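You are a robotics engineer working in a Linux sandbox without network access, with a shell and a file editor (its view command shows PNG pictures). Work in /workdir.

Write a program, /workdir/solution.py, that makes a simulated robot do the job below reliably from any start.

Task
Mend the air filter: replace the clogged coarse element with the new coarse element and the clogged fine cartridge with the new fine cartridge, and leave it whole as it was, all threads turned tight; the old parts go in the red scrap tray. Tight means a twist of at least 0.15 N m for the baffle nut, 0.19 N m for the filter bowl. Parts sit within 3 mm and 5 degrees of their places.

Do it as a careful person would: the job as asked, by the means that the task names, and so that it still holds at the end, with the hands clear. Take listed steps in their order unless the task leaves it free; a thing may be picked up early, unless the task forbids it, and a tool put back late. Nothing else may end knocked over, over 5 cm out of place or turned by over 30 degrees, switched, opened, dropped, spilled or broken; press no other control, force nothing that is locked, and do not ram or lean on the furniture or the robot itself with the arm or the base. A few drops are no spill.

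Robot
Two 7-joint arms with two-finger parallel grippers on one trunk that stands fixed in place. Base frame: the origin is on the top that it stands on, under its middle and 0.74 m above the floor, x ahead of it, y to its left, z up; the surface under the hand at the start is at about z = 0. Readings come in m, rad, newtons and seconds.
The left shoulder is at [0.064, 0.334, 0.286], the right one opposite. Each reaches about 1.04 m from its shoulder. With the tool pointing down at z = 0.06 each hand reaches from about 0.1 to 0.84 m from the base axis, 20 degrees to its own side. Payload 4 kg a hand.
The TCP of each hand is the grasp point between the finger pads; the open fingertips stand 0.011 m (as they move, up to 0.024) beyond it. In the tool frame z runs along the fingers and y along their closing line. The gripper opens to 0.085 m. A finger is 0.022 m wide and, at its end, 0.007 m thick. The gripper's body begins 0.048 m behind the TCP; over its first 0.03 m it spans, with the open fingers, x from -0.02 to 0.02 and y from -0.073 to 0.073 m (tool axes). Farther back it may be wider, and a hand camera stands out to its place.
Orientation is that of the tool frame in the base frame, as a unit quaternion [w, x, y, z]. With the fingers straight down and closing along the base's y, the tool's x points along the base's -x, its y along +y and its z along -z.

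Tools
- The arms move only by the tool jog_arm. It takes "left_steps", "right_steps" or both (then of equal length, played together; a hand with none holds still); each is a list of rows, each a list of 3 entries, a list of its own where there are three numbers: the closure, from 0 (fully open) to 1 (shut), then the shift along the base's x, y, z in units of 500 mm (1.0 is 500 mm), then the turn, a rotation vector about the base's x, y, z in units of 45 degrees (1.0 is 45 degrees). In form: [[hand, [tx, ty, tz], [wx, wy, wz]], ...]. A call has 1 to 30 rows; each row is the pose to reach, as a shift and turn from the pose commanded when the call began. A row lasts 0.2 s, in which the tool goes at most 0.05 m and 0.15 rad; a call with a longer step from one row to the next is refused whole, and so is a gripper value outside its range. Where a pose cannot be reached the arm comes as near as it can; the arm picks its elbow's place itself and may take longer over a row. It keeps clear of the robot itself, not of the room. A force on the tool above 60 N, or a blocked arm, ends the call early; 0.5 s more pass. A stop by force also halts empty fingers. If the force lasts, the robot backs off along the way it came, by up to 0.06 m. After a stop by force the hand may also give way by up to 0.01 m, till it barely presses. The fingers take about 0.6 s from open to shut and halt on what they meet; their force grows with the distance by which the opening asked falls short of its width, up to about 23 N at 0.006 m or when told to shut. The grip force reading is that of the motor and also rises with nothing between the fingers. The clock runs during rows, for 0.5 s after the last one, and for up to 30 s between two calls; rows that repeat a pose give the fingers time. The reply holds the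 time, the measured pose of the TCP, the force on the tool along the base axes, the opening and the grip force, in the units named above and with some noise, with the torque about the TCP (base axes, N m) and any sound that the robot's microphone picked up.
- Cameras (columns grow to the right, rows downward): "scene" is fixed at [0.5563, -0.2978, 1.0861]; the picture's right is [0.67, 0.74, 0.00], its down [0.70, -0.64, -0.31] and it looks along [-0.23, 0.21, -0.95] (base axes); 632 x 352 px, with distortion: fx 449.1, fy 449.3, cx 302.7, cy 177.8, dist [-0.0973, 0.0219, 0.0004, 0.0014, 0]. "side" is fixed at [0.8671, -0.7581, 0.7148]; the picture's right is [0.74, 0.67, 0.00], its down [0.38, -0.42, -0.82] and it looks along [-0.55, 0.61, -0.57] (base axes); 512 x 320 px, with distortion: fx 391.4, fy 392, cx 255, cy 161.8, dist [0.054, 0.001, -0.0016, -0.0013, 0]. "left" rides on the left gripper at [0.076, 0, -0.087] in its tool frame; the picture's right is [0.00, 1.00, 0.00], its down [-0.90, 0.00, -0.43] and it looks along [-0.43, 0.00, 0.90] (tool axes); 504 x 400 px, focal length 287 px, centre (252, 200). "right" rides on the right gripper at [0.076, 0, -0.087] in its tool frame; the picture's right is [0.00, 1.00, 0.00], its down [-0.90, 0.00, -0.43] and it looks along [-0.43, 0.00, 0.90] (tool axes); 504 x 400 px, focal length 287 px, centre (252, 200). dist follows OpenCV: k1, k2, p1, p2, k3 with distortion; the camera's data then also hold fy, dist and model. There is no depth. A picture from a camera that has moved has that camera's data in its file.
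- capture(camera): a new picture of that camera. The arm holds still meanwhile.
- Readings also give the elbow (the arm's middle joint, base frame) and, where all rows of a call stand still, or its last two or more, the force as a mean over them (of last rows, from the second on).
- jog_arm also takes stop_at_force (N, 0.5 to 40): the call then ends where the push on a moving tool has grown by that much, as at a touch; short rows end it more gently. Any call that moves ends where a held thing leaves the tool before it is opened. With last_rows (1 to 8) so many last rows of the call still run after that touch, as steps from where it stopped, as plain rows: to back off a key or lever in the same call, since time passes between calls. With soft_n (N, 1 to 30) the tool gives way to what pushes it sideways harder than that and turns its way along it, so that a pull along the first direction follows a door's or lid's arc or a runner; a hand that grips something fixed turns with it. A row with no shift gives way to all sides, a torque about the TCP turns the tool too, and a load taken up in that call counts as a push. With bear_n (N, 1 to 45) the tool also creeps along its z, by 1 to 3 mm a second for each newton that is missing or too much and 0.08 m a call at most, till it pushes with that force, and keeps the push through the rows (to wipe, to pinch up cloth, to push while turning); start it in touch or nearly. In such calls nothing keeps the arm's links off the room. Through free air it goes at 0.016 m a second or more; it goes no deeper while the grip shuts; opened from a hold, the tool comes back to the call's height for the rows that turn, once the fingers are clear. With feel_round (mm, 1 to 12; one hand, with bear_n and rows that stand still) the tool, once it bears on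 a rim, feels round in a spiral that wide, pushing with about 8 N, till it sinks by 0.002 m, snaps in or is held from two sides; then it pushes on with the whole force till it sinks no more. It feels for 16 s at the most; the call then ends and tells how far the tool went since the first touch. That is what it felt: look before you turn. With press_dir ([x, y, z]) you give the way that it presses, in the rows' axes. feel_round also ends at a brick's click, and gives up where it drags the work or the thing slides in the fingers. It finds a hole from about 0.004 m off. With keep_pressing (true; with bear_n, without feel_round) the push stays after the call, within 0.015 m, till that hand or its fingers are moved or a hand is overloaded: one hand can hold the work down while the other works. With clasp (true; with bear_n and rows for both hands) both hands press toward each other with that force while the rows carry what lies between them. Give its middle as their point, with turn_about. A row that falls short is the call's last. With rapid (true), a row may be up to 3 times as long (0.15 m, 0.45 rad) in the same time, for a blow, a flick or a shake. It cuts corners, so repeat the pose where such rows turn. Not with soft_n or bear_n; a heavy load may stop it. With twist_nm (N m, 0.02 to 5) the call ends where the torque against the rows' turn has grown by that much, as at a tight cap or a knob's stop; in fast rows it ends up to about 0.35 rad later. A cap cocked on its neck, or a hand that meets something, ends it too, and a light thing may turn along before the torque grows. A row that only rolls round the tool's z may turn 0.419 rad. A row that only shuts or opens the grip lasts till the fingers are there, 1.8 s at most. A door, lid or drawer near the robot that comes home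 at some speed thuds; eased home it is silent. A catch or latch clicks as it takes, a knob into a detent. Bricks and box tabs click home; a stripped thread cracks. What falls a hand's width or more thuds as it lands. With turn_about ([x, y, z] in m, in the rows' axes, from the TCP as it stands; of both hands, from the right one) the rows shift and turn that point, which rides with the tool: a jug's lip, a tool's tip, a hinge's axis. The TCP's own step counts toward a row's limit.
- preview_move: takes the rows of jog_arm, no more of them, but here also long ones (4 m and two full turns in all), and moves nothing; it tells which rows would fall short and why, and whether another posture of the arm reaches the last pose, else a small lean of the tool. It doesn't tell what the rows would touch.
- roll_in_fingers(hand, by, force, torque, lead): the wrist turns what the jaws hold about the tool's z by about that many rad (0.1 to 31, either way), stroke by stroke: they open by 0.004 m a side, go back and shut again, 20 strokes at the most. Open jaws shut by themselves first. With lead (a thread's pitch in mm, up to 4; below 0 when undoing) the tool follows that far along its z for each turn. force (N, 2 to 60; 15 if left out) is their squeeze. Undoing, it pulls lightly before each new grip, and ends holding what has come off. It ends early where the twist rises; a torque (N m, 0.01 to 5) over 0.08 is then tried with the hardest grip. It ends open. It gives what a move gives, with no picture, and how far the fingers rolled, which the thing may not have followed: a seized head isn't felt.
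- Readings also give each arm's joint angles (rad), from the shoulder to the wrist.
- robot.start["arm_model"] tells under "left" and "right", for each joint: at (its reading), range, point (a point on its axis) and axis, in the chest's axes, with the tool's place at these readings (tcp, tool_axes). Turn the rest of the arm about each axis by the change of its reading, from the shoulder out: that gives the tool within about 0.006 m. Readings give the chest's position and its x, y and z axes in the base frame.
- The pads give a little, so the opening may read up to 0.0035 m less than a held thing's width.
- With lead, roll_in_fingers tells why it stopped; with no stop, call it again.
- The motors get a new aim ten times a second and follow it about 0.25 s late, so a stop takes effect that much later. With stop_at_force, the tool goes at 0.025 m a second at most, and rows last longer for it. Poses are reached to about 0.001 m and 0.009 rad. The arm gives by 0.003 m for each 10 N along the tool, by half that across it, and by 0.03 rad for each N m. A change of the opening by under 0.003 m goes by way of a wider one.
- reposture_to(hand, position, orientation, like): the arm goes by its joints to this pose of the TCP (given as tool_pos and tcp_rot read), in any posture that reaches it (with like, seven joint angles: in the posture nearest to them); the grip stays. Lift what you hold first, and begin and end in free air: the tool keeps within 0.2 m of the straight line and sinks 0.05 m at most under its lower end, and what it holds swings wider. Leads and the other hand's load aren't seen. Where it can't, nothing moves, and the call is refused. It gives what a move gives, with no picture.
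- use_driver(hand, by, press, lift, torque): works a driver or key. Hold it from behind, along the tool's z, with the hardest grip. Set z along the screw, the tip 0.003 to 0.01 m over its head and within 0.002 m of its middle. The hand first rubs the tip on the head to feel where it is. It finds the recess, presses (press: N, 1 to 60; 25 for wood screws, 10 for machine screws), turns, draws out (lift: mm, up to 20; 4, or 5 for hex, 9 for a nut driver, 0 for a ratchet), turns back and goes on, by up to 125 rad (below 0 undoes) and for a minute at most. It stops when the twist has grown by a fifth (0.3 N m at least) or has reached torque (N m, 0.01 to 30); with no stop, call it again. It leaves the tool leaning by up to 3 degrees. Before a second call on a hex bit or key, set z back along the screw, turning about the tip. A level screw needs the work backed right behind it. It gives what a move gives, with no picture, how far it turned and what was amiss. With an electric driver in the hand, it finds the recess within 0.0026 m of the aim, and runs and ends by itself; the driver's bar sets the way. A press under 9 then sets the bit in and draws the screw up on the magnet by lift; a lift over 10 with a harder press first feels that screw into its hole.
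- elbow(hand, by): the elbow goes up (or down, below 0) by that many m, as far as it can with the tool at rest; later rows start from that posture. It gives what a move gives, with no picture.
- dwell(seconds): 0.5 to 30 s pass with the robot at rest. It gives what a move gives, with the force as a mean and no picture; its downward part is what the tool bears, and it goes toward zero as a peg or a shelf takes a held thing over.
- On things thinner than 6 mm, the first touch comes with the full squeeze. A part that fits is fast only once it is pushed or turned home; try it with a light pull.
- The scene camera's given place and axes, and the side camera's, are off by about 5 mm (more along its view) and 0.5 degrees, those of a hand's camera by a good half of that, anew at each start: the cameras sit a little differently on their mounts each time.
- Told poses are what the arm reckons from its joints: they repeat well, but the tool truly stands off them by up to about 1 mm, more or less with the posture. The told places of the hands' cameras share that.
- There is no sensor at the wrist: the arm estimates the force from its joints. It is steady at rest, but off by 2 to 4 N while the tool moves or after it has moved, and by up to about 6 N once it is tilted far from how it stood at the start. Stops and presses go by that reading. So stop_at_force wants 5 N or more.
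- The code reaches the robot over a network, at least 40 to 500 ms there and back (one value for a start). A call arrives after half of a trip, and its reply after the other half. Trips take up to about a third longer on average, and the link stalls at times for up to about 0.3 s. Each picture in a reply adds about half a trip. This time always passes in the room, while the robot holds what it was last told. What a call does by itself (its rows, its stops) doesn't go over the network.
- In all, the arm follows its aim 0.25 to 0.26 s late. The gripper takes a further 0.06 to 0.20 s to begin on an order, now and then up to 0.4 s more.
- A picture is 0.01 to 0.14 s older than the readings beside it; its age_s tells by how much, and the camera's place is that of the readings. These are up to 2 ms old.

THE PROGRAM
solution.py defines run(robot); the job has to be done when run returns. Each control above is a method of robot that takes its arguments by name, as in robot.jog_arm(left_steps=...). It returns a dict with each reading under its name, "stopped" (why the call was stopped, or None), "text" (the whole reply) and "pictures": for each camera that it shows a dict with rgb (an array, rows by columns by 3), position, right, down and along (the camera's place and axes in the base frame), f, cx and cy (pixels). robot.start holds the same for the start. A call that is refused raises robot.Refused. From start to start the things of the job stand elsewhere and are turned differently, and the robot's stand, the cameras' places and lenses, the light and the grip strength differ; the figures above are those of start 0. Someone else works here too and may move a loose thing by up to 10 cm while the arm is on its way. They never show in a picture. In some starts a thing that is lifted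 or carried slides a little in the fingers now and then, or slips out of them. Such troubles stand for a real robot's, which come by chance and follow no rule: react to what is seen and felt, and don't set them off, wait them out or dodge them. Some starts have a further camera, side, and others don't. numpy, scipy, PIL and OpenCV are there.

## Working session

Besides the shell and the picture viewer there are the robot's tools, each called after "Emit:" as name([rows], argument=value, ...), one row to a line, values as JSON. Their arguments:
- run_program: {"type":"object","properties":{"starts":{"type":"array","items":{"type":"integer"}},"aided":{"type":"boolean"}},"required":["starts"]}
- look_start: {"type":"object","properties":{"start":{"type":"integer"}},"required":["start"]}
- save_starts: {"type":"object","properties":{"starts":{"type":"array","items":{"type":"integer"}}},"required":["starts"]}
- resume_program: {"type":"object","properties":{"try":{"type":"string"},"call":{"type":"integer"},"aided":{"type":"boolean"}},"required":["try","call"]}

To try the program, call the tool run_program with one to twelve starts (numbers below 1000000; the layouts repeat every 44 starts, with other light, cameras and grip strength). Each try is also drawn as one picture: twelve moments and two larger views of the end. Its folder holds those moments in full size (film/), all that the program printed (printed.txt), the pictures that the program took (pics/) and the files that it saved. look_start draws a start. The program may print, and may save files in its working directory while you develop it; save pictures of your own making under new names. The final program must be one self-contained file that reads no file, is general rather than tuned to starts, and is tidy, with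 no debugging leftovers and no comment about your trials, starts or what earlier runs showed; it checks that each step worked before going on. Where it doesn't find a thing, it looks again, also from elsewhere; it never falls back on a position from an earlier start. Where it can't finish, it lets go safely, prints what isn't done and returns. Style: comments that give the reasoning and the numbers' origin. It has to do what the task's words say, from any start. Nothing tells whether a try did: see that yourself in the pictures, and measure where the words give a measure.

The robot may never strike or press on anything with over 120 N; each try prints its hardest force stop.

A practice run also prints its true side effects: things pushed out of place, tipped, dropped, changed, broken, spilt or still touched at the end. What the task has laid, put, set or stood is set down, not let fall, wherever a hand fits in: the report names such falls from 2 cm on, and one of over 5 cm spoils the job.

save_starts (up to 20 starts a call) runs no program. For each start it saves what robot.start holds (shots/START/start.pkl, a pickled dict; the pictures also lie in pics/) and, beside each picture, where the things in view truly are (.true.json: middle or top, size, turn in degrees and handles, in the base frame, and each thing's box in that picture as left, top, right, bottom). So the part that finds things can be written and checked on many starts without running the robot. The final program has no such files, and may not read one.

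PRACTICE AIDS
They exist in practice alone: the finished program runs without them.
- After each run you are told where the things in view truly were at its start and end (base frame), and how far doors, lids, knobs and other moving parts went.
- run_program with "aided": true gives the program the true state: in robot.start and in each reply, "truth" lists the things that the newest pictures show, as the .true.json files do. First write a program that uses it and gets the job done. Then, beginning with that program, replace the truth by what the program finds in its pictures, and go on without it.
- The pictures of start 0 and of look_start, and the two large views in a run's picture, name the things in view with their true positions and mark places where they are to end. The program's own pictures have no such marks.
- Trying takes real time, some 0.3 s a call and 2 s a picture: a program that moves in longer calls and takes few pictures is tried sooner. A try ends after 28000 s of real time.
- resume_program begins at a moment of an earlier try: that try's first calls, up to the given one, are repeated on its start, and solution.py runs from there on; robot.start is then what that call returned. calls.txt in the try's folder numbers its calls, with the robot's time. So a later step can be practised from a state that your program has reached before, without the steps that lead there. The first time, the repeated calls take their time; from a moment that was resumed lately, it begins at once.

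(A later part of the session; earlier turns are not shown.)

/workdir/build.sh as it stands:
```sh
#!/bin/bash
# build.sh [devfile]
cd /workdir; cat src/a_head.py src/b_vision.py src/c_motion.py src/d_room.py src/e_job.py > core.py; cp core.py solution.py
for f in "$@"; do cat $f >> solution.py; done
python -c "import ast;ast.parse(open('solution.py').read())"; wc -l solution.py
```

View /workdir/runs/029_start32/film.png

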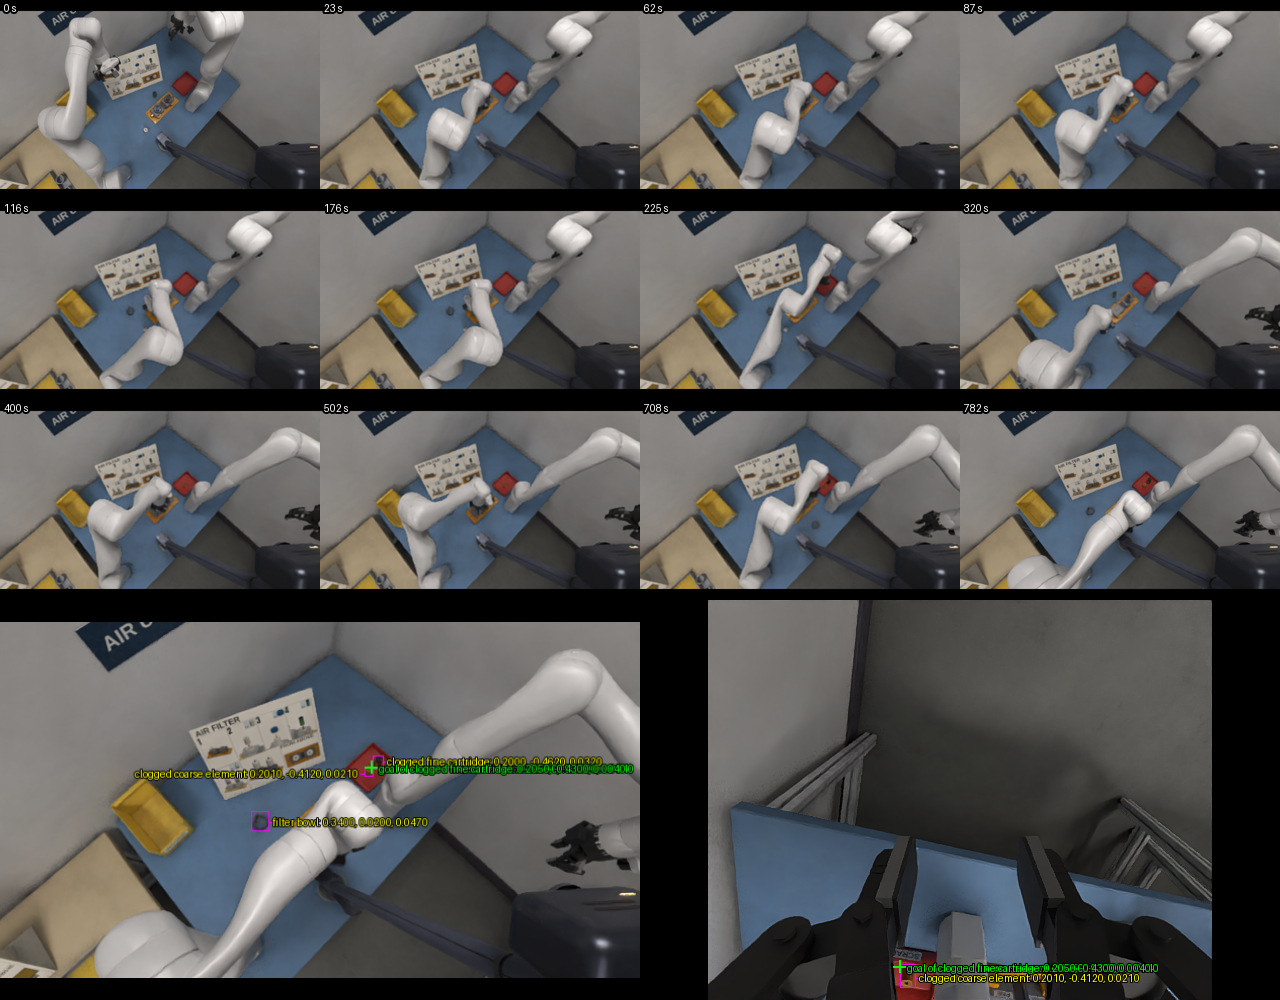

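```bash
cd /workdir && cat runs/029_start29/printed.txt; grep -n -i "block" runs/029_start29/calls.txt | head; head -c 1500 runs/029_start29/calls.txt; ls runs/029_start29 runs/029_start29/film; cat dev_log.py
```

```text
Setback: stopped in row 9 (left hand): the arm was blocked (upper arm on something outside); the commanded pose is now the measured one
Setback: the new cartridge slipped out of the fingers
Setback: the new cartridge slipped out of the fingers
Setback: the coarse filter's bowl slipped out of the fingers
Setback: the fingers shut to 0.031 m, not on the coarse filter's bowl
Both inserts are replaced, all threads are tight, the old parts are in the tray.
1 2.7 s jog_arm
2 7.7 s jog_arm
3 9.7 s jog_arm
4 18.4 s reposture_to
5 19.4 s jog_arm
6 19.7 s capture
7 20.1 s capture
8 20.5 s capture
9 22.3 s jog_arm
10 26.2 s jog_arm
11 28.1 s jog_arm
12 32.5 s jog_arm
13 36.7 s jog_arm
14 40.3 s jog_arm
15 47.9 s jog_arm
16 55.5 s jog_arm
17 63.4 s jog_arm
18 71.1 s jog_arm
19 74.8 s jog_arm
20 79.1 s reposture_to
21 80.7 s reposture_to
22 81.6 s jog_arm
23 81.9 s capture
24 83.1 s jog_arm
25 86.8 s jog_arm
26 88.0 s jog_arm
27 89.2 s jog_arm
28 90.3 s jog_arm
29 93.3 s jog_arm
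30 95.3 s jog_arm
31 96.6 s jog_arm
32 100.2 s jog_arm
33 107.8 s jog_arm
34 115.5 s jog_arm
35 123.0 s jog_arm
36 130.5 s jog_arm
37 138.4 s jog_arm
38 145.8 s jog_arm
39 153.4 s jog_arm
40 161.1 s jog_arm
41 168.7 s jog_arm
42 176.3 s jog_arm
43 184.1 s jog_arm
44 191.7 s jog_arm
45 199.4 s jog_arm
46 201.0 s jog_arm
47 202.6 s reposture_to
48 206.3 s reposture_to
49 208.0 s reposture_to
50 209.0 s jog_arm
51 209.2 s capture
52 210.4 s jog_arm
53 214.2 s jog_arm
54 215.3 s jog_arm
55 216.6 s jog_arm
56 219.5 s jog_arm
57 222.8 s jog_arm
58 224.2 s jog_arm
59 227.5 s jog_arm
60 229.3 s jog_arm
61 234.3 s jog_arm
62 235.2 s jog_arm
63 235.5 s capture
64 236.8 s jog_arm
65 240.2 s jog_arm
66 241.4 s jog_arm
67 242.5 s jog_arm
68 242.8 s capture
69 244.2 s jog_arm
70 246.6 s jog_arm
71 251.0 s jog_arm
72 256.0 s jog_arm
73 257.4 s jog_arm
74 257.6 s capture
75 260.0 s reposture_to
76 260.9 s jog_arm
77 265.5 s jog_arm
78 267.4 s jog_arm
79 270.7 s jog_arm
80 274.runs/029_start29:
calls.txt
film
film.png
pics
printed.txt
solution.py

runs/029_start29/film:
00_0s.png
01_40s.png
02_71s.png
03_115s.png
04_176s.png
05_228s.png
06_325s.png
07_411s.png
08_574s.png
09_788s.png
10_875s.png
11_987s.png


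# ---- DEV
import time as _time, traceback as _tb, sys as _sys
class Spy:
    def __init__(s, robot):
        s._r = robot; s.start = robot.start; s.Refused = robot.Refused; s.f = open('log.txt', 'w'); s.n = 0; s.t = robot.start['t']; s.truth = {}; s.cpu=_time.process_time()
        s.keep(robot.start)
    def keep(s, r):
        for t in r.get('truth', []) or []:
            if 'centre' in t: s.truth[t['name']] = t
    def log(s, *a): print(*a, file=s.f, flush=True)
    def __getattr__(s, name):
        def f(**k):
            s.n += 1; cpu=_time.process_time()-s.cpu
            who = []; fr = _sys._getframe(1)
            while fr and len(who) < 9:
                if fr.f_code.co_name not in ('call', 'send', 'follow', 'attempt', 'run', '<module>', '<genexpr>'): who.append(fr.f_code.co_name)
                if fr.f_code.co_name=='attempt': break
                fr = fr.f_back
            try: r = getattr(s._r, name)(**k)
            except Exception as e: s.log(s.n, 'REFUSED', name, e); raise
            s.keep(r); s.t = r.get('t', s.t)
            h = k.get('hand') or ('left' if 'left_steps' in k else 'right' if 'right_steps' in k else None)
            out = '%3d %6.1f %s' % (s.n, s.t, '<'.join(who[:4]))
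            if cpu>1.5: out+=' cpu%.0f'%cpu
            if h:
                R = Rotation.from_quat(np.roll(r[h + '_tcp_rot'], -1)).as_matrix(); q = r[h + '_joint angles']
                out += ' %s%s p(%.4f %.4f %.4f) y%.2f tl%.3f o%.4f F(%.0f %.0f %.0f) T%.2f q3 %.2f q7 %.2f' % (h[0], '' if name == 'jog_arm' else ':' + name[:4], *r[h + '_tool_pos'], np.arctan2(-R[1, 0], -R[0, 0]), np.arccos(min(1, -R[2, 2])), r[h + '_opening'], *r[h + '_contact_force'], r[h + '_wrist_torque'][2], q[2], q[6])
                if name=='jog_arm': out+=' n%d'%len(k[h+'_steps'])
            else: out += ' %s %s' % (name, k)
            if r.get('stopped'): out += ' STOP ' + r['stopped'][:70]
            for w in ('short', 'sound', 'felt', 'sank'):
                if w in r.get('text', ''):
                    i = r['text'].find(w); out += ' TXT ' + r['text'][max(0, i - 50):i + 90].replace('\n', ' '); break
            s.log(out); s.cpu=_time.process_time(); return r
        return f
NAMES = {'new element': 'new coarse element', 'new cartridge': 'new fine cartridge', 'clogged element': 'clogged coarse element', 'clogged cartridge': 'clogged fine cartridge', 'baffle nut': 'baffle nut'}
class LJob(Job):
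    def spot_part(s, part, views, near=0.0):
        ok = super().spot_part(part, views, near); t = s.robot.truth.get(NAMES.get(part.name))
        s.robot.log('   SPOT', part.name, ok, ok and part.middle.round(4), ok and part.axis.round(2), 'err', ok and t and (1000 * (part.middle - t['centre'])).round(1))
        return ok
    def map_room(s, views):
        super().map_room(views); r = s.room
        s.robot.log('   ROOM plate', r.plate.round(4), 'coarse', r.coarse.centre.round(4), 'tray', r.tray, 'leaf', r.leaflet, 'bin', r.bin, r.bin_score, r.extent.round(2).tolist())
    def attempt(s, step, *a):
        s.robot.log('STEP', step.__name__, [p.name for p in a]); return super().attempt(step, *a)
    def recover(s):
        s.robot.log('RECOVER'); return super().recover()
_init = Setback.__init__
def run(robot):
    spy = Spy(robot)
    def init(self, *a): _init(self, *a); spy.log('SETBACK', *a)
    Setback.__init__ = init
    LJob(spy).run(); print('t', round(spy.t), 'calls', spy.n)
```

```bash
cd /workdir && cp solution.py good_029.py && ./build.sh dev_log.py
```

```text
2172 solution.py
```

Emit:
run_program(starts=[29,32], aided=true)

```text
start 29: the program ran to its end; ended at 817 s after 264 calls; force stops 0; side effects: none; picture: runs/030_start29/film.png
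truly, at the start (base frame, m): new coarse element middle [0.148, 0.101, 0.017], turned 34.0 degrees; new fine cartridge middle [0.048, -0.216, 0.028], turned -42.0 degrees; baffle nut middle [0.318, -0.1, 0.102], turned 0.0 degrees; filter bowl middle [0.318, -0.1, 0.109], turned 0.0 degrees; filter bowl middle [0.422, -0.1, 0.109], turned 0.0 degrees; clogged coarse element middle [0.318, -0.1, 0.079], turned 0.0 degrees; clogged fine cartridge middle [0.422, -0.1, 0.09], turned 0.0 degrees; red scrap tray top [0.63, -0.095, 0.004], turned 0.0 degrees; filter leaflet middle [0.421, 0.185, 0.133], turned 8.0 degrees
truly, at the end (base frame, m): new coarse element middle [0.318, -0.099, 0.079], turned -57.0 degrees; new fine cartridge middle [0.422, -0.1, 0.09], turned -109.0 degrees; baffle nut middle [0.318, -0.1, 0.102], turned 38.0 degrees; filter bowl middle [0.318, -0.1, 0.109], turned -30.0 degrees; filter bowl middle [0.422, -0.1, 0.109], turned 147.0 degrees; clogged coarse element middle [0.61, -0.09, 0.021], turned 0.0 degrees; clogged fine cartridge middle [0.67, -0.096, 0.032], turned -90.0 degrees; red scrap tray top [0.63, -0.095, 0.004], turned 0.0 degrees; filter leaflet middle [0.421, 0.185, 0.133], turned 8.0 degrees; red scrap tray middle [0.63, -0.095, 0.018], turned 0.0 degrees
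Setback: stopped in row 7 (left hand): the arm was blocked (upper arm on something outside); the commanded pose is now the measured one
Both inserts are replaced, all threads are tight, the old parts are in the tray.
t 817 calls 264

start 32: the program ran to its end; ended at 833 s after 367 calls; force stops 0; side effects: none; picture: runs/030_start32/film.png
truly, at the start (base frame, m): new coarse element middle [0.16, 0.034, 0.017], turned 122.0 degrees; new fine cartridge middle [0.304, -0.192, 0.028], turned 167.0 degrees; baffle nut middle [0.2, -0.118, 0.102], turned -90.0 degrees; filter bowl middle [0.2, -0.118, 0.109], turned -90.0 degrees; filter bowl middle [0.2, -0.222, 0.109], turned -90.0 degrees; clogged coarse element middle [0.2, -0.118, 0.079], turned -90.0 degrees; clogged fine cartridge middle [0.2, -0.222, 0.09], turned -90.0 degrees; red scrap tray top [0.205, -0.43, 0.004], turned -90.0 degrees; filter leaflet middle [0.516, -0.168, 0.133], turned -111.0 degrees; red scrap tray middle [0.205, -0.43, 0.018], turned -90.0 degrees
truly, at the end (base frame, m): new coarse element middle [0.199, 0.06, 0.017], turned 79.0 degrees; new fine cartridge middle [0.304, -0.192, 0.028], turned 167.0 degrees; baffle nut middle [0.04, -0.16, 0.007], turned -134.0 degrees; filter bowl middle [0.339, 0.021, 0.047], turned -32.0 degrees; filter bowl middle [0.2, -0.222, 0.109], turned -90.0 degrees; clogged coarse element middle [0.201, -0.413, 0.021], turned -133.0 degrees; clogged fine cartridge middle [0.2, -0.222, 0.09], turned -90.0 degrees; red scrap tray top [0.205, -0.43, 0.004], turned -90.0 degrees; filter leaflet middle [0.516, -0.168, 0.133], turned -111.0 degrees
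Setback: something is under the clogged element
Setback: the left arm has no free way to [ 0.17 -0.38  0.1 ]
Setback: the new element slipped out of the fingers
Setback: the new element is nowhere to be seen
Setback: no hand can get at the new element
Setback: the new element is nowhere to be seen
Setback: the left arm has no free way to [0.2  0.06 0.14]
Setback: the left arm has no free way to [0.2  0.06 0.14]
Setback: the left arm has no free way to [0.2  0.06 0.14]
Setback: the left arm has no free way to [0.2  0.06 0.14]
Not done: fit the new element; tighten the baffle nut; take off the fine filter's bowl; put the clogged cartridge in the tray; fit the new cartridge; tighten the fine filter's bowl; tighten the coarse filter's bowl.
t 833 calls 367
```

```bash
cd /workdir && grep -n -B14 -A8 "blocked" runs/030_start29/log.txt | cut -c1-220 | head -60; grep ROOM runs/030_start29/log.txt | cut -c1-330
```

```text
68- 58  223.2 shut<take_off<scrap r p(0.3175 -0.1013 0.1015) y-2.16 tl0.004 o0.0261 F(-1 2 2) T0.01 q3 -0.11 q7 0.19 n1
69- 59  226.5 probe<take_off<scrap r p(0.3181 -0.1015 0.1662) y-2.16 tl0.006 o0.0252 F(0 -0 -1) T0.07 q3 -0.13 q7 0.21 n4
70- 60  228.3 drive<go<make_way<travel l p(0.4654 0.2214 0.4397) y2.88 tl0.003 o0.0853 F(1 -2 1) T0.00 q3 0.38 q7 0.09 n3
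71- 61  233.3 drive<go<travel<set_down r p(0.6019 -0.0893 0.1337) y-2.35 tl0.004 o0.0252 F(-0 -0 0) T-0.01 q3 -0.00 q7 0.38 n21
72- 62  234.4 drive<go<travel<set_down r p(0.6082 -0.0915 0.0990) y-2.35 tl0.002 o0.0252 F(-0 -1 -1) T-0.14 q3 -0.01 q7 0.38 n2
73- 63  234.4 capture<look<look_around<set_down capture {'camera': 'right'}
74- 64  236.0 drive<go<travel<set_down r p(0.6089 -0.0916 0.0992) y-2.35 tl0.004 o0.0252 F(-1 -0 -0) T-0.17 q3 -0.01 q7 0.38 n1
75- 65  239.5 probe<lower<touch_down<set_down r p(0.6099 -0.0914 0.0430) y-2.35 tl0.004 o0.0252 F(2 0 1) T0.06 q3 -0.01 q7 0.38 n4 STOP stopped in row 4 (right hand): the force on the tool changed by as muc
76- 66  240.7 open<let_go<touch_down<set_down r p(0.6098 -0.0915 0.0429) y-2.35 tl0.004 o0.0420 F(1 -1 1) T0.08 q3 -0.01 q7 0.38 n1
77- 67  241.8 glide<let_go<touch_down<set_down r p(0.6087 -0.0919 0.0989) y-2.36 tl0.004 o0.0420 F(0 -1 -0) T0.01 q3 -0.01 q7 0.37 n2
78- 68  241.8 capture<look<scrap capture {'camera': 'right'}
79-   SPOT clogged element True [ 0.6101 -0.0893  0.021 ] [0. 0. 1.] err [0.1 0.7 0. ]
80-STEP fit ['new element']
81- 69  243.4 open<approach<fetch<fit r p(0.6091 -0.0918 0.0988) y-2.36 tl0.003 o0.0499 F(0 2 1) T0.06 q3 -0.01 q7 0.37 n1
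82: 70  245.7 drive<go<make_way<travel l p(0.2831 0.3241 0.4432) y3.12 tl0.018 o0.0853 F(2 -1 -0) T0.16 q3 0.32 q7 -0.11 n7 STOP stopped in row 7 (left hand): the arm was blocked (upper arm on someth
83:SETBACK stopped in row 7 (left hand): the arm was blocked (upper arm on something outside); the commanded pose is now the measured one
84-RECOVER
85- 71  250.1 probe<rise<recover<recover r p(0.6091 -0.0915 0.1885) y-2.36 tl0.003 o0.0499 F(-1 1 1) T-0.03 q3 -0.01 q7 0.37 n3
86- 72  252.2 drive<go<make_way<travel l p(0.4802 0.3305 0.3395) y-3.14 tl0.002 o0.0853 F(0 -0 -0) T0.10 q3 0.41 q7 0.11 n6
87- 73  257.3 drive<go<travel<approach r p(0.1467 0.1028 0.2071) y-0.40 tl0.010 o0.0499 F(-0 1 0) T-0.01 q3 -0.56 q7 1.10 n21
88- 74  258.4 drive<go<travel<approach r p(0.1464 0.1013 0.1348) y-0.40 tl0.007 o0.0499 F(-2 1 1) T0.12 q3 -0.52 q7 1.03 n2
89- 75  258.4 capture<look<look_around<fetch capture {'camera': 'right'}
90-   SPOT new element True [0.1475 0.0985 0.017 ] [0. 0. 1.] err [-0.5 -2.5  0. ]
91- 76  261.0 drive<go<travel<approach r:repo p(0.1471 0.0980 0.1347) y-0.39 tl0.003 o0.0499 F(-0 -1 2) T-0.03 q3 -0.05 q7 1.35
   ROOM plate [ 0.3687 -0.1055 -0.03  ] coarse [ 0.3167 -0.104   0.    ] tray [ 0.63116191 -0.09541388  0.        ] leaf [0.43692825 0.08750764 0.155     ] bin [-0.09347261  0.29738024  0.065     ] 0.62 [[-0.6, -0.32], [0.6, 0.54]]
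   ROOM plate [ 0.369  -0.1004 -0.0131] coarse [ 0.317  -0.0997  0.    ] tray [ 0.62676616 -0.09108992  0.02      ] leaf [0.43415266 0.0952692  0.155625  ] bin [-0.09347261  0.29738024  0.065     ] 0.62 [[-0.6, -0.32], [0.6, 0.54]]
```

```bash
cd /workdir && grep ROOM runs/030_start32/log.txt | cut -c1-330; awk '/STEP scrap/,0' runs/030_start32/log.txt | cut -c1-175 | head -75
```

```text
   ROOM plate [ 0.2    -0.1645  4.7074] coarse [ 0.2002 -0.1125  0.    ] tray [ 0.20440528 -0.42400919  1.55329633] leaf [ 0.42496749 -0.13555936  4.34176398] bin [0.6057072  0.29154935 1.69579633] 0.7055353 [[-0.56, -0.32], [0.6, 0.54]]
   ROOM plate [ 0.2012 -0.171   4.7074] coarse [ 0.2015 -0.119   0.    ] tray [ 0.20606064 -0.4290243   1.56079633] leaf [ 0.42636711 -0.13752223  4.34176398] bin [0.6057072  0.29154935 1.69579633] 0.7055353 [[-0.56, -0.32], [0.6, 0.54]]
STEP scrap ['clogged element']
 55  209.2 drive<go<travel<approach l p(0.2000 -0.1179 0.1661) y2.55 tl0.006 o0.0464 F(0 -1 -0) T-0.07 q3 -0.06 q7 -0.71 n5
 56  212.3 probe<descend<take_off<scrap l p(0.2001 -0.1184 0.1020) y2.55 tl0.003 o0.0464 F(0 -0 0) T0.45 q3 -0.05 q7 -0.72 n2
 57  213.6 shut<take_off<scrap l p(0.2001 -0.1182 0.1018) y2.55 tl0.003 o0.0259 F(-0 0 0) T0.38 q3 -0.05 q7 -0.72 n1
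 58  216.8 probe<take_off<scrap l p(0.2003 -0.1186 0.1663) y2.55 tl0.004 o0.0259 F(1 -2 -1) T-0.12 q3 -0.07 q7 -0.71 n4
 59  220.2 drive<go<make_way<travel r p(0.0601 -0.6299 0.4398) y-0.03 tl0.006 o0.0851 F(0 -1 0) T-0.03 q3 0.16 q7 -1.61 n9
 60  225.0 drive<go<travel<set_down l p(0.2143 -0.3446 0.1485) y1.75 tl0.007 o0.0259 F(-0 -0 -0) T0.28 q3 -0.20 q7 -0.01 n21
 61  226.4 drive<go<travel<set_down l p(0.2059 -0.3717 0.0986) y1.57 tl0.004 o0.0259 F(-0 0 -0) T0.23 q3 -0.20 q7 0.17 n3
 62  226.4 capture<look<look_around<set_down capture {'camera': 'left'}
 63  231.6 drive<go<travel<set_down l p(0.2509 -0.3455 0.1600) y1.49 tl0.036 o0.0256 F(0 -2 -1) T0.10 q3 -0.20 q7 0.31 n21
 64  233.0 drive<go<travel<set_down l p(0.2030 -0.3584 0.0992) y1.57 tl0.008 o0.0256 F(0 -1 -0) T0.11 q3 -0.19 q7 0.16 n4
 65  235.2 probe<lower<touch_down<set_down l p(0.2027 -0.3583 0.0743) y1.57 tl0.006 o0.0256 F(0 0 -1) T0.05 q3 -0.18 q7 0.15 n4 STOP stopped in row 3 (left hand): the force on
 66  236.5 probe<lower<touch_down<set_down l p(0.2030 -0.3587 0.0736) y1.57 tl0.006 o0.0256 F(-2 -1 -0) T0.04 q3 -0.18 q7 0.15 n3 STOP stopped in row 2 (left hand): the force 
SETBACK something is under the clogged element
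RECOVER
 67  240.7 probe<rise<recover<recover l p(0.2026 -0.3582 0.1632) y1.57 tl0.006 o0.0256 F(-1 -1 -2) T-0.08 q3 -0.18 q7 0.18 n5
 68  245.7 drive<go<travel<set_down l p(0.3779 -0.0052 0.1870) y2.08 tl0.016 o0.0256 F(-0 -2 -1) T0.09 q3 -0.13 q7 0.17 n21
 69  248.8 drive<go<travel<set_down l p(0.3203 0.1607 0.1047) y2.36 tl0.004 o0.0256 F(1 -1 -1) T0.12 q3 -0.06 q7 0.17 n12
 70  248.8 capture<look<look_around<set_down capture {'camera': 'left'}
 71  249.9 drive<go<travel<set_down l p(0.3197 0.1597 0.1049) y2.36 tl0.004 o0.0256 F(0 -1 -1) T0.15 q3 -0.06 q7 0.17 n1
 72  253.5 probe<lower<touch_down<set_down l p(0.3195 0.1599 0.0409) y2.36 tl0.004 o0.0253 F(0 -1 1) T0.25 q3 -0.04 q7 0.15 n4 STOP stopped in row 4 (left hand): the force on 
 73  254.6 open<let_go<touch_down<set_down l p(0.3195 0.1600 0.0409) y2.36 tl0.004 o0.0422 F(0 -1 0) T0.26 q3 -0.04 q7 0.15 n1
 74  255.6 glide<let_go<touch_down<set_down l p(0.3192 0.1602 0.1050) y2.36 tl0.000 o0.0422 F(-0 -1 -0) T-0.10 q3 -0.07 q7 0.16 n2
 75  256.8 open<approach<fetch<scrap l p(0.3190 0.1601 0.1046) y2.36 tl0.002 o0.0483 F(-0 -1 -0) T0.04 q3 -0.07 q7 0.16 n1
 76  257.7 drive<go<travel<approach l p(0.3198 0.1599 0.1350) y2.36 tl0.006 o0.0483 F(-1 -0 -1) T0.07 q3 -0.07 q7 0.18 n1
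 77  257.7 capture<look<look_around<fetch capture {'camera': 'left'}
   SPOT clogged element True [0.3154 0.1645 0.017 ] [0. 0. 1.] err [-0.6  1.5  0. ]
 78  259.0 drive<go<travel<approach l p(0.3159 0.1649 0.1347) y2.36 tl0.006 o0.0483 F(-0 -0 -1) T0.11 q3 -0.07 q7 0.18 n1
 79  263.4 probe<descend<grasp<fetch l p(0.3149 0.1647 0.0400) y2.36 tl0.003 o0.0483 F(-0 -2 -1) T0.36 q3 -0.04 q7 0.14 n3
 80  265.2 shut<grasp<fetch<scrap l p(0.3152 0.1649 0.0401) y2.36 tl0.003 o0.0253 F(-1 -1 -0) T0.14 q3 -0.04 q7 0.14 n1
 81  266.7 glide<grasp<fetch<scrap l p(0.3156 0.1643 0.1000) y2.36 tl0.003 o0.0253 F(0 1 -1) T0.07 q3 -0.07 q7 0.16 n4
 82  270.2 drive<go<make_way<travel r p(-0.3467 -0.4378 0.4397) y-1.34 tl0.004 o0.0851 F(-0 0 -0) T0.04 q3 0.83 q7 -1.37 n14
SETBACK the left arm has no free way to [ 0.17 -0.38  0.1 ]
RECOVER
 83  274.4 probe<rise<recover<recover l p(0.3153 0.1645 0.1897) y2.36 tl0.004 o0.0253 F(0 -0 -2) T0.02 q3 -0.10 q7 0.19 n5
 84  276.2 drive<go<travel<set_down l p(0.3199 0.1604 0.1046) y2.36 tl0.003 o0.0253 F(-0 -2 -1) T0.29 q3 -0.09 q7 0.15 n5
 85  276.2 capture<look<look_around<set_down capture {'camera': 'left'}
 86  277.4 drive<go<travel<set_down l p(0.3200 0.1605 0.1051) y2.36 tl0.003 o0.0253 F(0 -2 -1) T0.14 q3 -0.09 q7 0.15 n1
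 87  281.0 probe<lower<touch_down<set_down l p(0.3199 0.1595 0.0402) y2.36 tl0.003 o0.0253 F(-0 -1 -0) T0.08 q3 -0.06 q7 0.12 n4 STOP stopped in row 4 (left hand): the force o
 88  282.3 open<let_go<touch_down<set_down l p(0.3204 0.1603 0.0400) y2.36 tl0.003 o0.0422 F(-1 0 -1) T0.08 q3 -0.06 q7 0.13 n1
 89  283.3 glide<let_go<touch_down<set_down l p(0.3201 0.1616 0.1056) y2.36 tl0.006 o0.0422 F(-0 -1 -1) T-0.18 q3 -0.10 q7 0.15 n2
 90  284.1 glide<let_go<touch_down<set_down l p(0.3209 0.1603 0.1045) y2.36 tl0.006 o0.0422 F(0 -0 -1) T0.07 q3 -0.09 q7 0.15 n1
 91  285.4 open<approach<fetch<scrap l p(0.3209 0.1603 0.1044) y2.36 tl0.006 o0.0483 F(0 -0 -0) T0.07 q3 -0.09 q7 0.15 n1
 92  286.3 drive<go<travel<approach l p(0.3203 0.1590 0.1349) y2.36 tl0.004 o0.0483 F(0 -1 -1) T0.00 q3 -0.11 q7 0.15 n1
 93  286.3 capture<look<look_around<fetch capture {'camera': 'left'}
   SPOT clogged element True [0.3214 0.1599 0.017 ] [0. 0. 1.] err [0.4 0.9 0. ]
 94  287.5 drive<go<travel<approach l p(0.3220 0.1596 0.1344) y2.36 tl0.006 o0.0483 F(-0 -1 -1) T0.00 q3 -0.10 q7 0.16 n1
 95  291.9 probe<descend<grasp<fetch l p(0.3209 0.1600 0.0395) y2.36 tl0.006 o0.0483 F(-0 -1 -0) T0.17 q3 -0.06 q7 0.11 n3
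 96  293.7 shut<grasp<fetch<scrap l p(0.3211 0.1599 0.0398) y2.36 tl0.006 o0.0253 F(-1 -1 -0) T0.09 q3 -0.06 q7 0.11 n1
 97  295.1 glide<grasp<fetch<scrap l p(0.3208 0.1597 0.1003) y2.36 tl0.002 o0.0253 F(-2 -0 -2) T0.01 q3 -0.10 q7 0.14 n4
 98  300.1 drive<go<travel<set_down l p(0.3643 -0.1788 0.1576) y2.80 tl0.018 o0.0253 F(0 -1 -2) T0.03 q3 -0.03 q7 -0.69 n21
 99  303.7 drive<go<travel<set_down l p(0.1672 -0.3777 0.0987) y3.14 tl0.006 o0.0253 F(0 0 0) T0.14 q3 0.06 q7 -1.40 n15
100  303.7 capture<look<look_around<set_down capture {'camera': 'left'}
101  307.9 drive<go<travel<set_down l p(0.2008 -0.4049 0.0999) y1.57 tl0.160 o0.0253 F(-0 -0 -2) T-0.03 q3 -0.14 q7 0.17 n16
102  311.2 probe<lower<touch_down<set_down l p(0.2009 -0.4051 0.0451) y1.57 tl0.159 o0.0253 F(0 -2 -1) T0.16 q3 -0.13 q7 0.17 n4 STOP stopped in row 4 (left hand): the force o
103  312.2 open<let_go<touch_down<set_down l p(0.2008 -0.4050 0.0448) y1.57 tl0.159 o0.0422 F(1 -1 -2) T0.18 q3 -0.13 q7 0.17 n1
104  313.3 glide<let_go<touch_down<set_down l p(0.2011 -0.4051 0.0998) y1.57 tl0.159 o0.0422 F(1 -0 -1) T0.06 q3 -0.14 q7 0.17 n2
105  313.3 capture<look<scrap capture {'camera': 'left'}
   SPOT clogged element True [ 0.201  -0.4133  0.021 ] [0. 0. 1.] err [-0.  -0.3  0. ]
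STEP fit ['new element']
106  314.6 open<approach<fetch<fit l p(0.2009 -0.4049 0.0996) y1.57 tl0.159 o0.0506 F(0 -1 -1) T0.07 q3 -0.13 q7 0.17 n1
107  318.6 drive<go<travel<approach l p(0.1632 0.0348 0.1347) y2.35 tl0.003 o0.0506 F(-0 0 0) T0.20 q3 -0.03 q7 -0.45 n16
108  318.6 capture<look<look_around<fetch capture {'camera': 'left'}
   SPOT new element True [0.1591 0.0347 0.017 ] [0. 0. 1.] err [-0.9  0.7  0. ]
109  319.9 drive<go<travel<approach l p(0.1591 0.0341 0.1345) y2.56 tl0.006 o0.0506 F(0 -1 -1) T0.28 q3 0.01 q7 -0.64 n2
110  324.3 probe<descend<grasp<fetch l p(0.1591 0.0347 0.0399) y2.55 tl0.006 o0.0506 F(0 -0 0) T0.03 q3 0.00 q7 -0.63 n3
111  325.5 shut<grasp<fetch<fit l p(0.1591 0.0346 0.0401) y2.55 tl0.006 o0.0259 F(-0 -0 -0) T0.01 q3 0.00 q7 -0.63 n1
112  329.2 regrip<grasp<fetch<fit l p(0.1594 0.0348 0.0406) y-2.16 tl0.006 o0.0259 F(-1 -1 -1) T0.03 q3 0.40 q7 -1.62 n11
113  330.7 glide<grasp<fetch<fit l p(0.1588 0.0343 0.1004) y-2.16 tl0.006 o0.0259 F(-0 -1 -1) T-0.06 q3 0.59 q7 -1.79 n4
114  334.3 drive<go<travel<insert l:repo p(0.1916 -0.1059 0.1817) y2.70 tl0.008 o0.0000 F(-1 0 -0) T0.06 q3 0.08 q7 -0.79 STOP stopped (left hand): the held thing left the too
SETBACK the new element slipped out of the fingers
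RECOVER
115  336.9 recover<recover dwell {'seconds': 2}
116  338.2 open<recover<recover l p(0.1913 -0.1057 0.1816) y2.70 tl0.008 o0.0506 F(-1 -0 -0) T0.12 q3 0.08 q7 -0.80 n1
117  339.9 probe<rise<recover<recover l p(0.1918 -0.1055 0.2099) y2.70 tl0.008 o0.0506 F(-0 -1 -2) T-0.22 q3 0.08 q7 -0.80 n1
```

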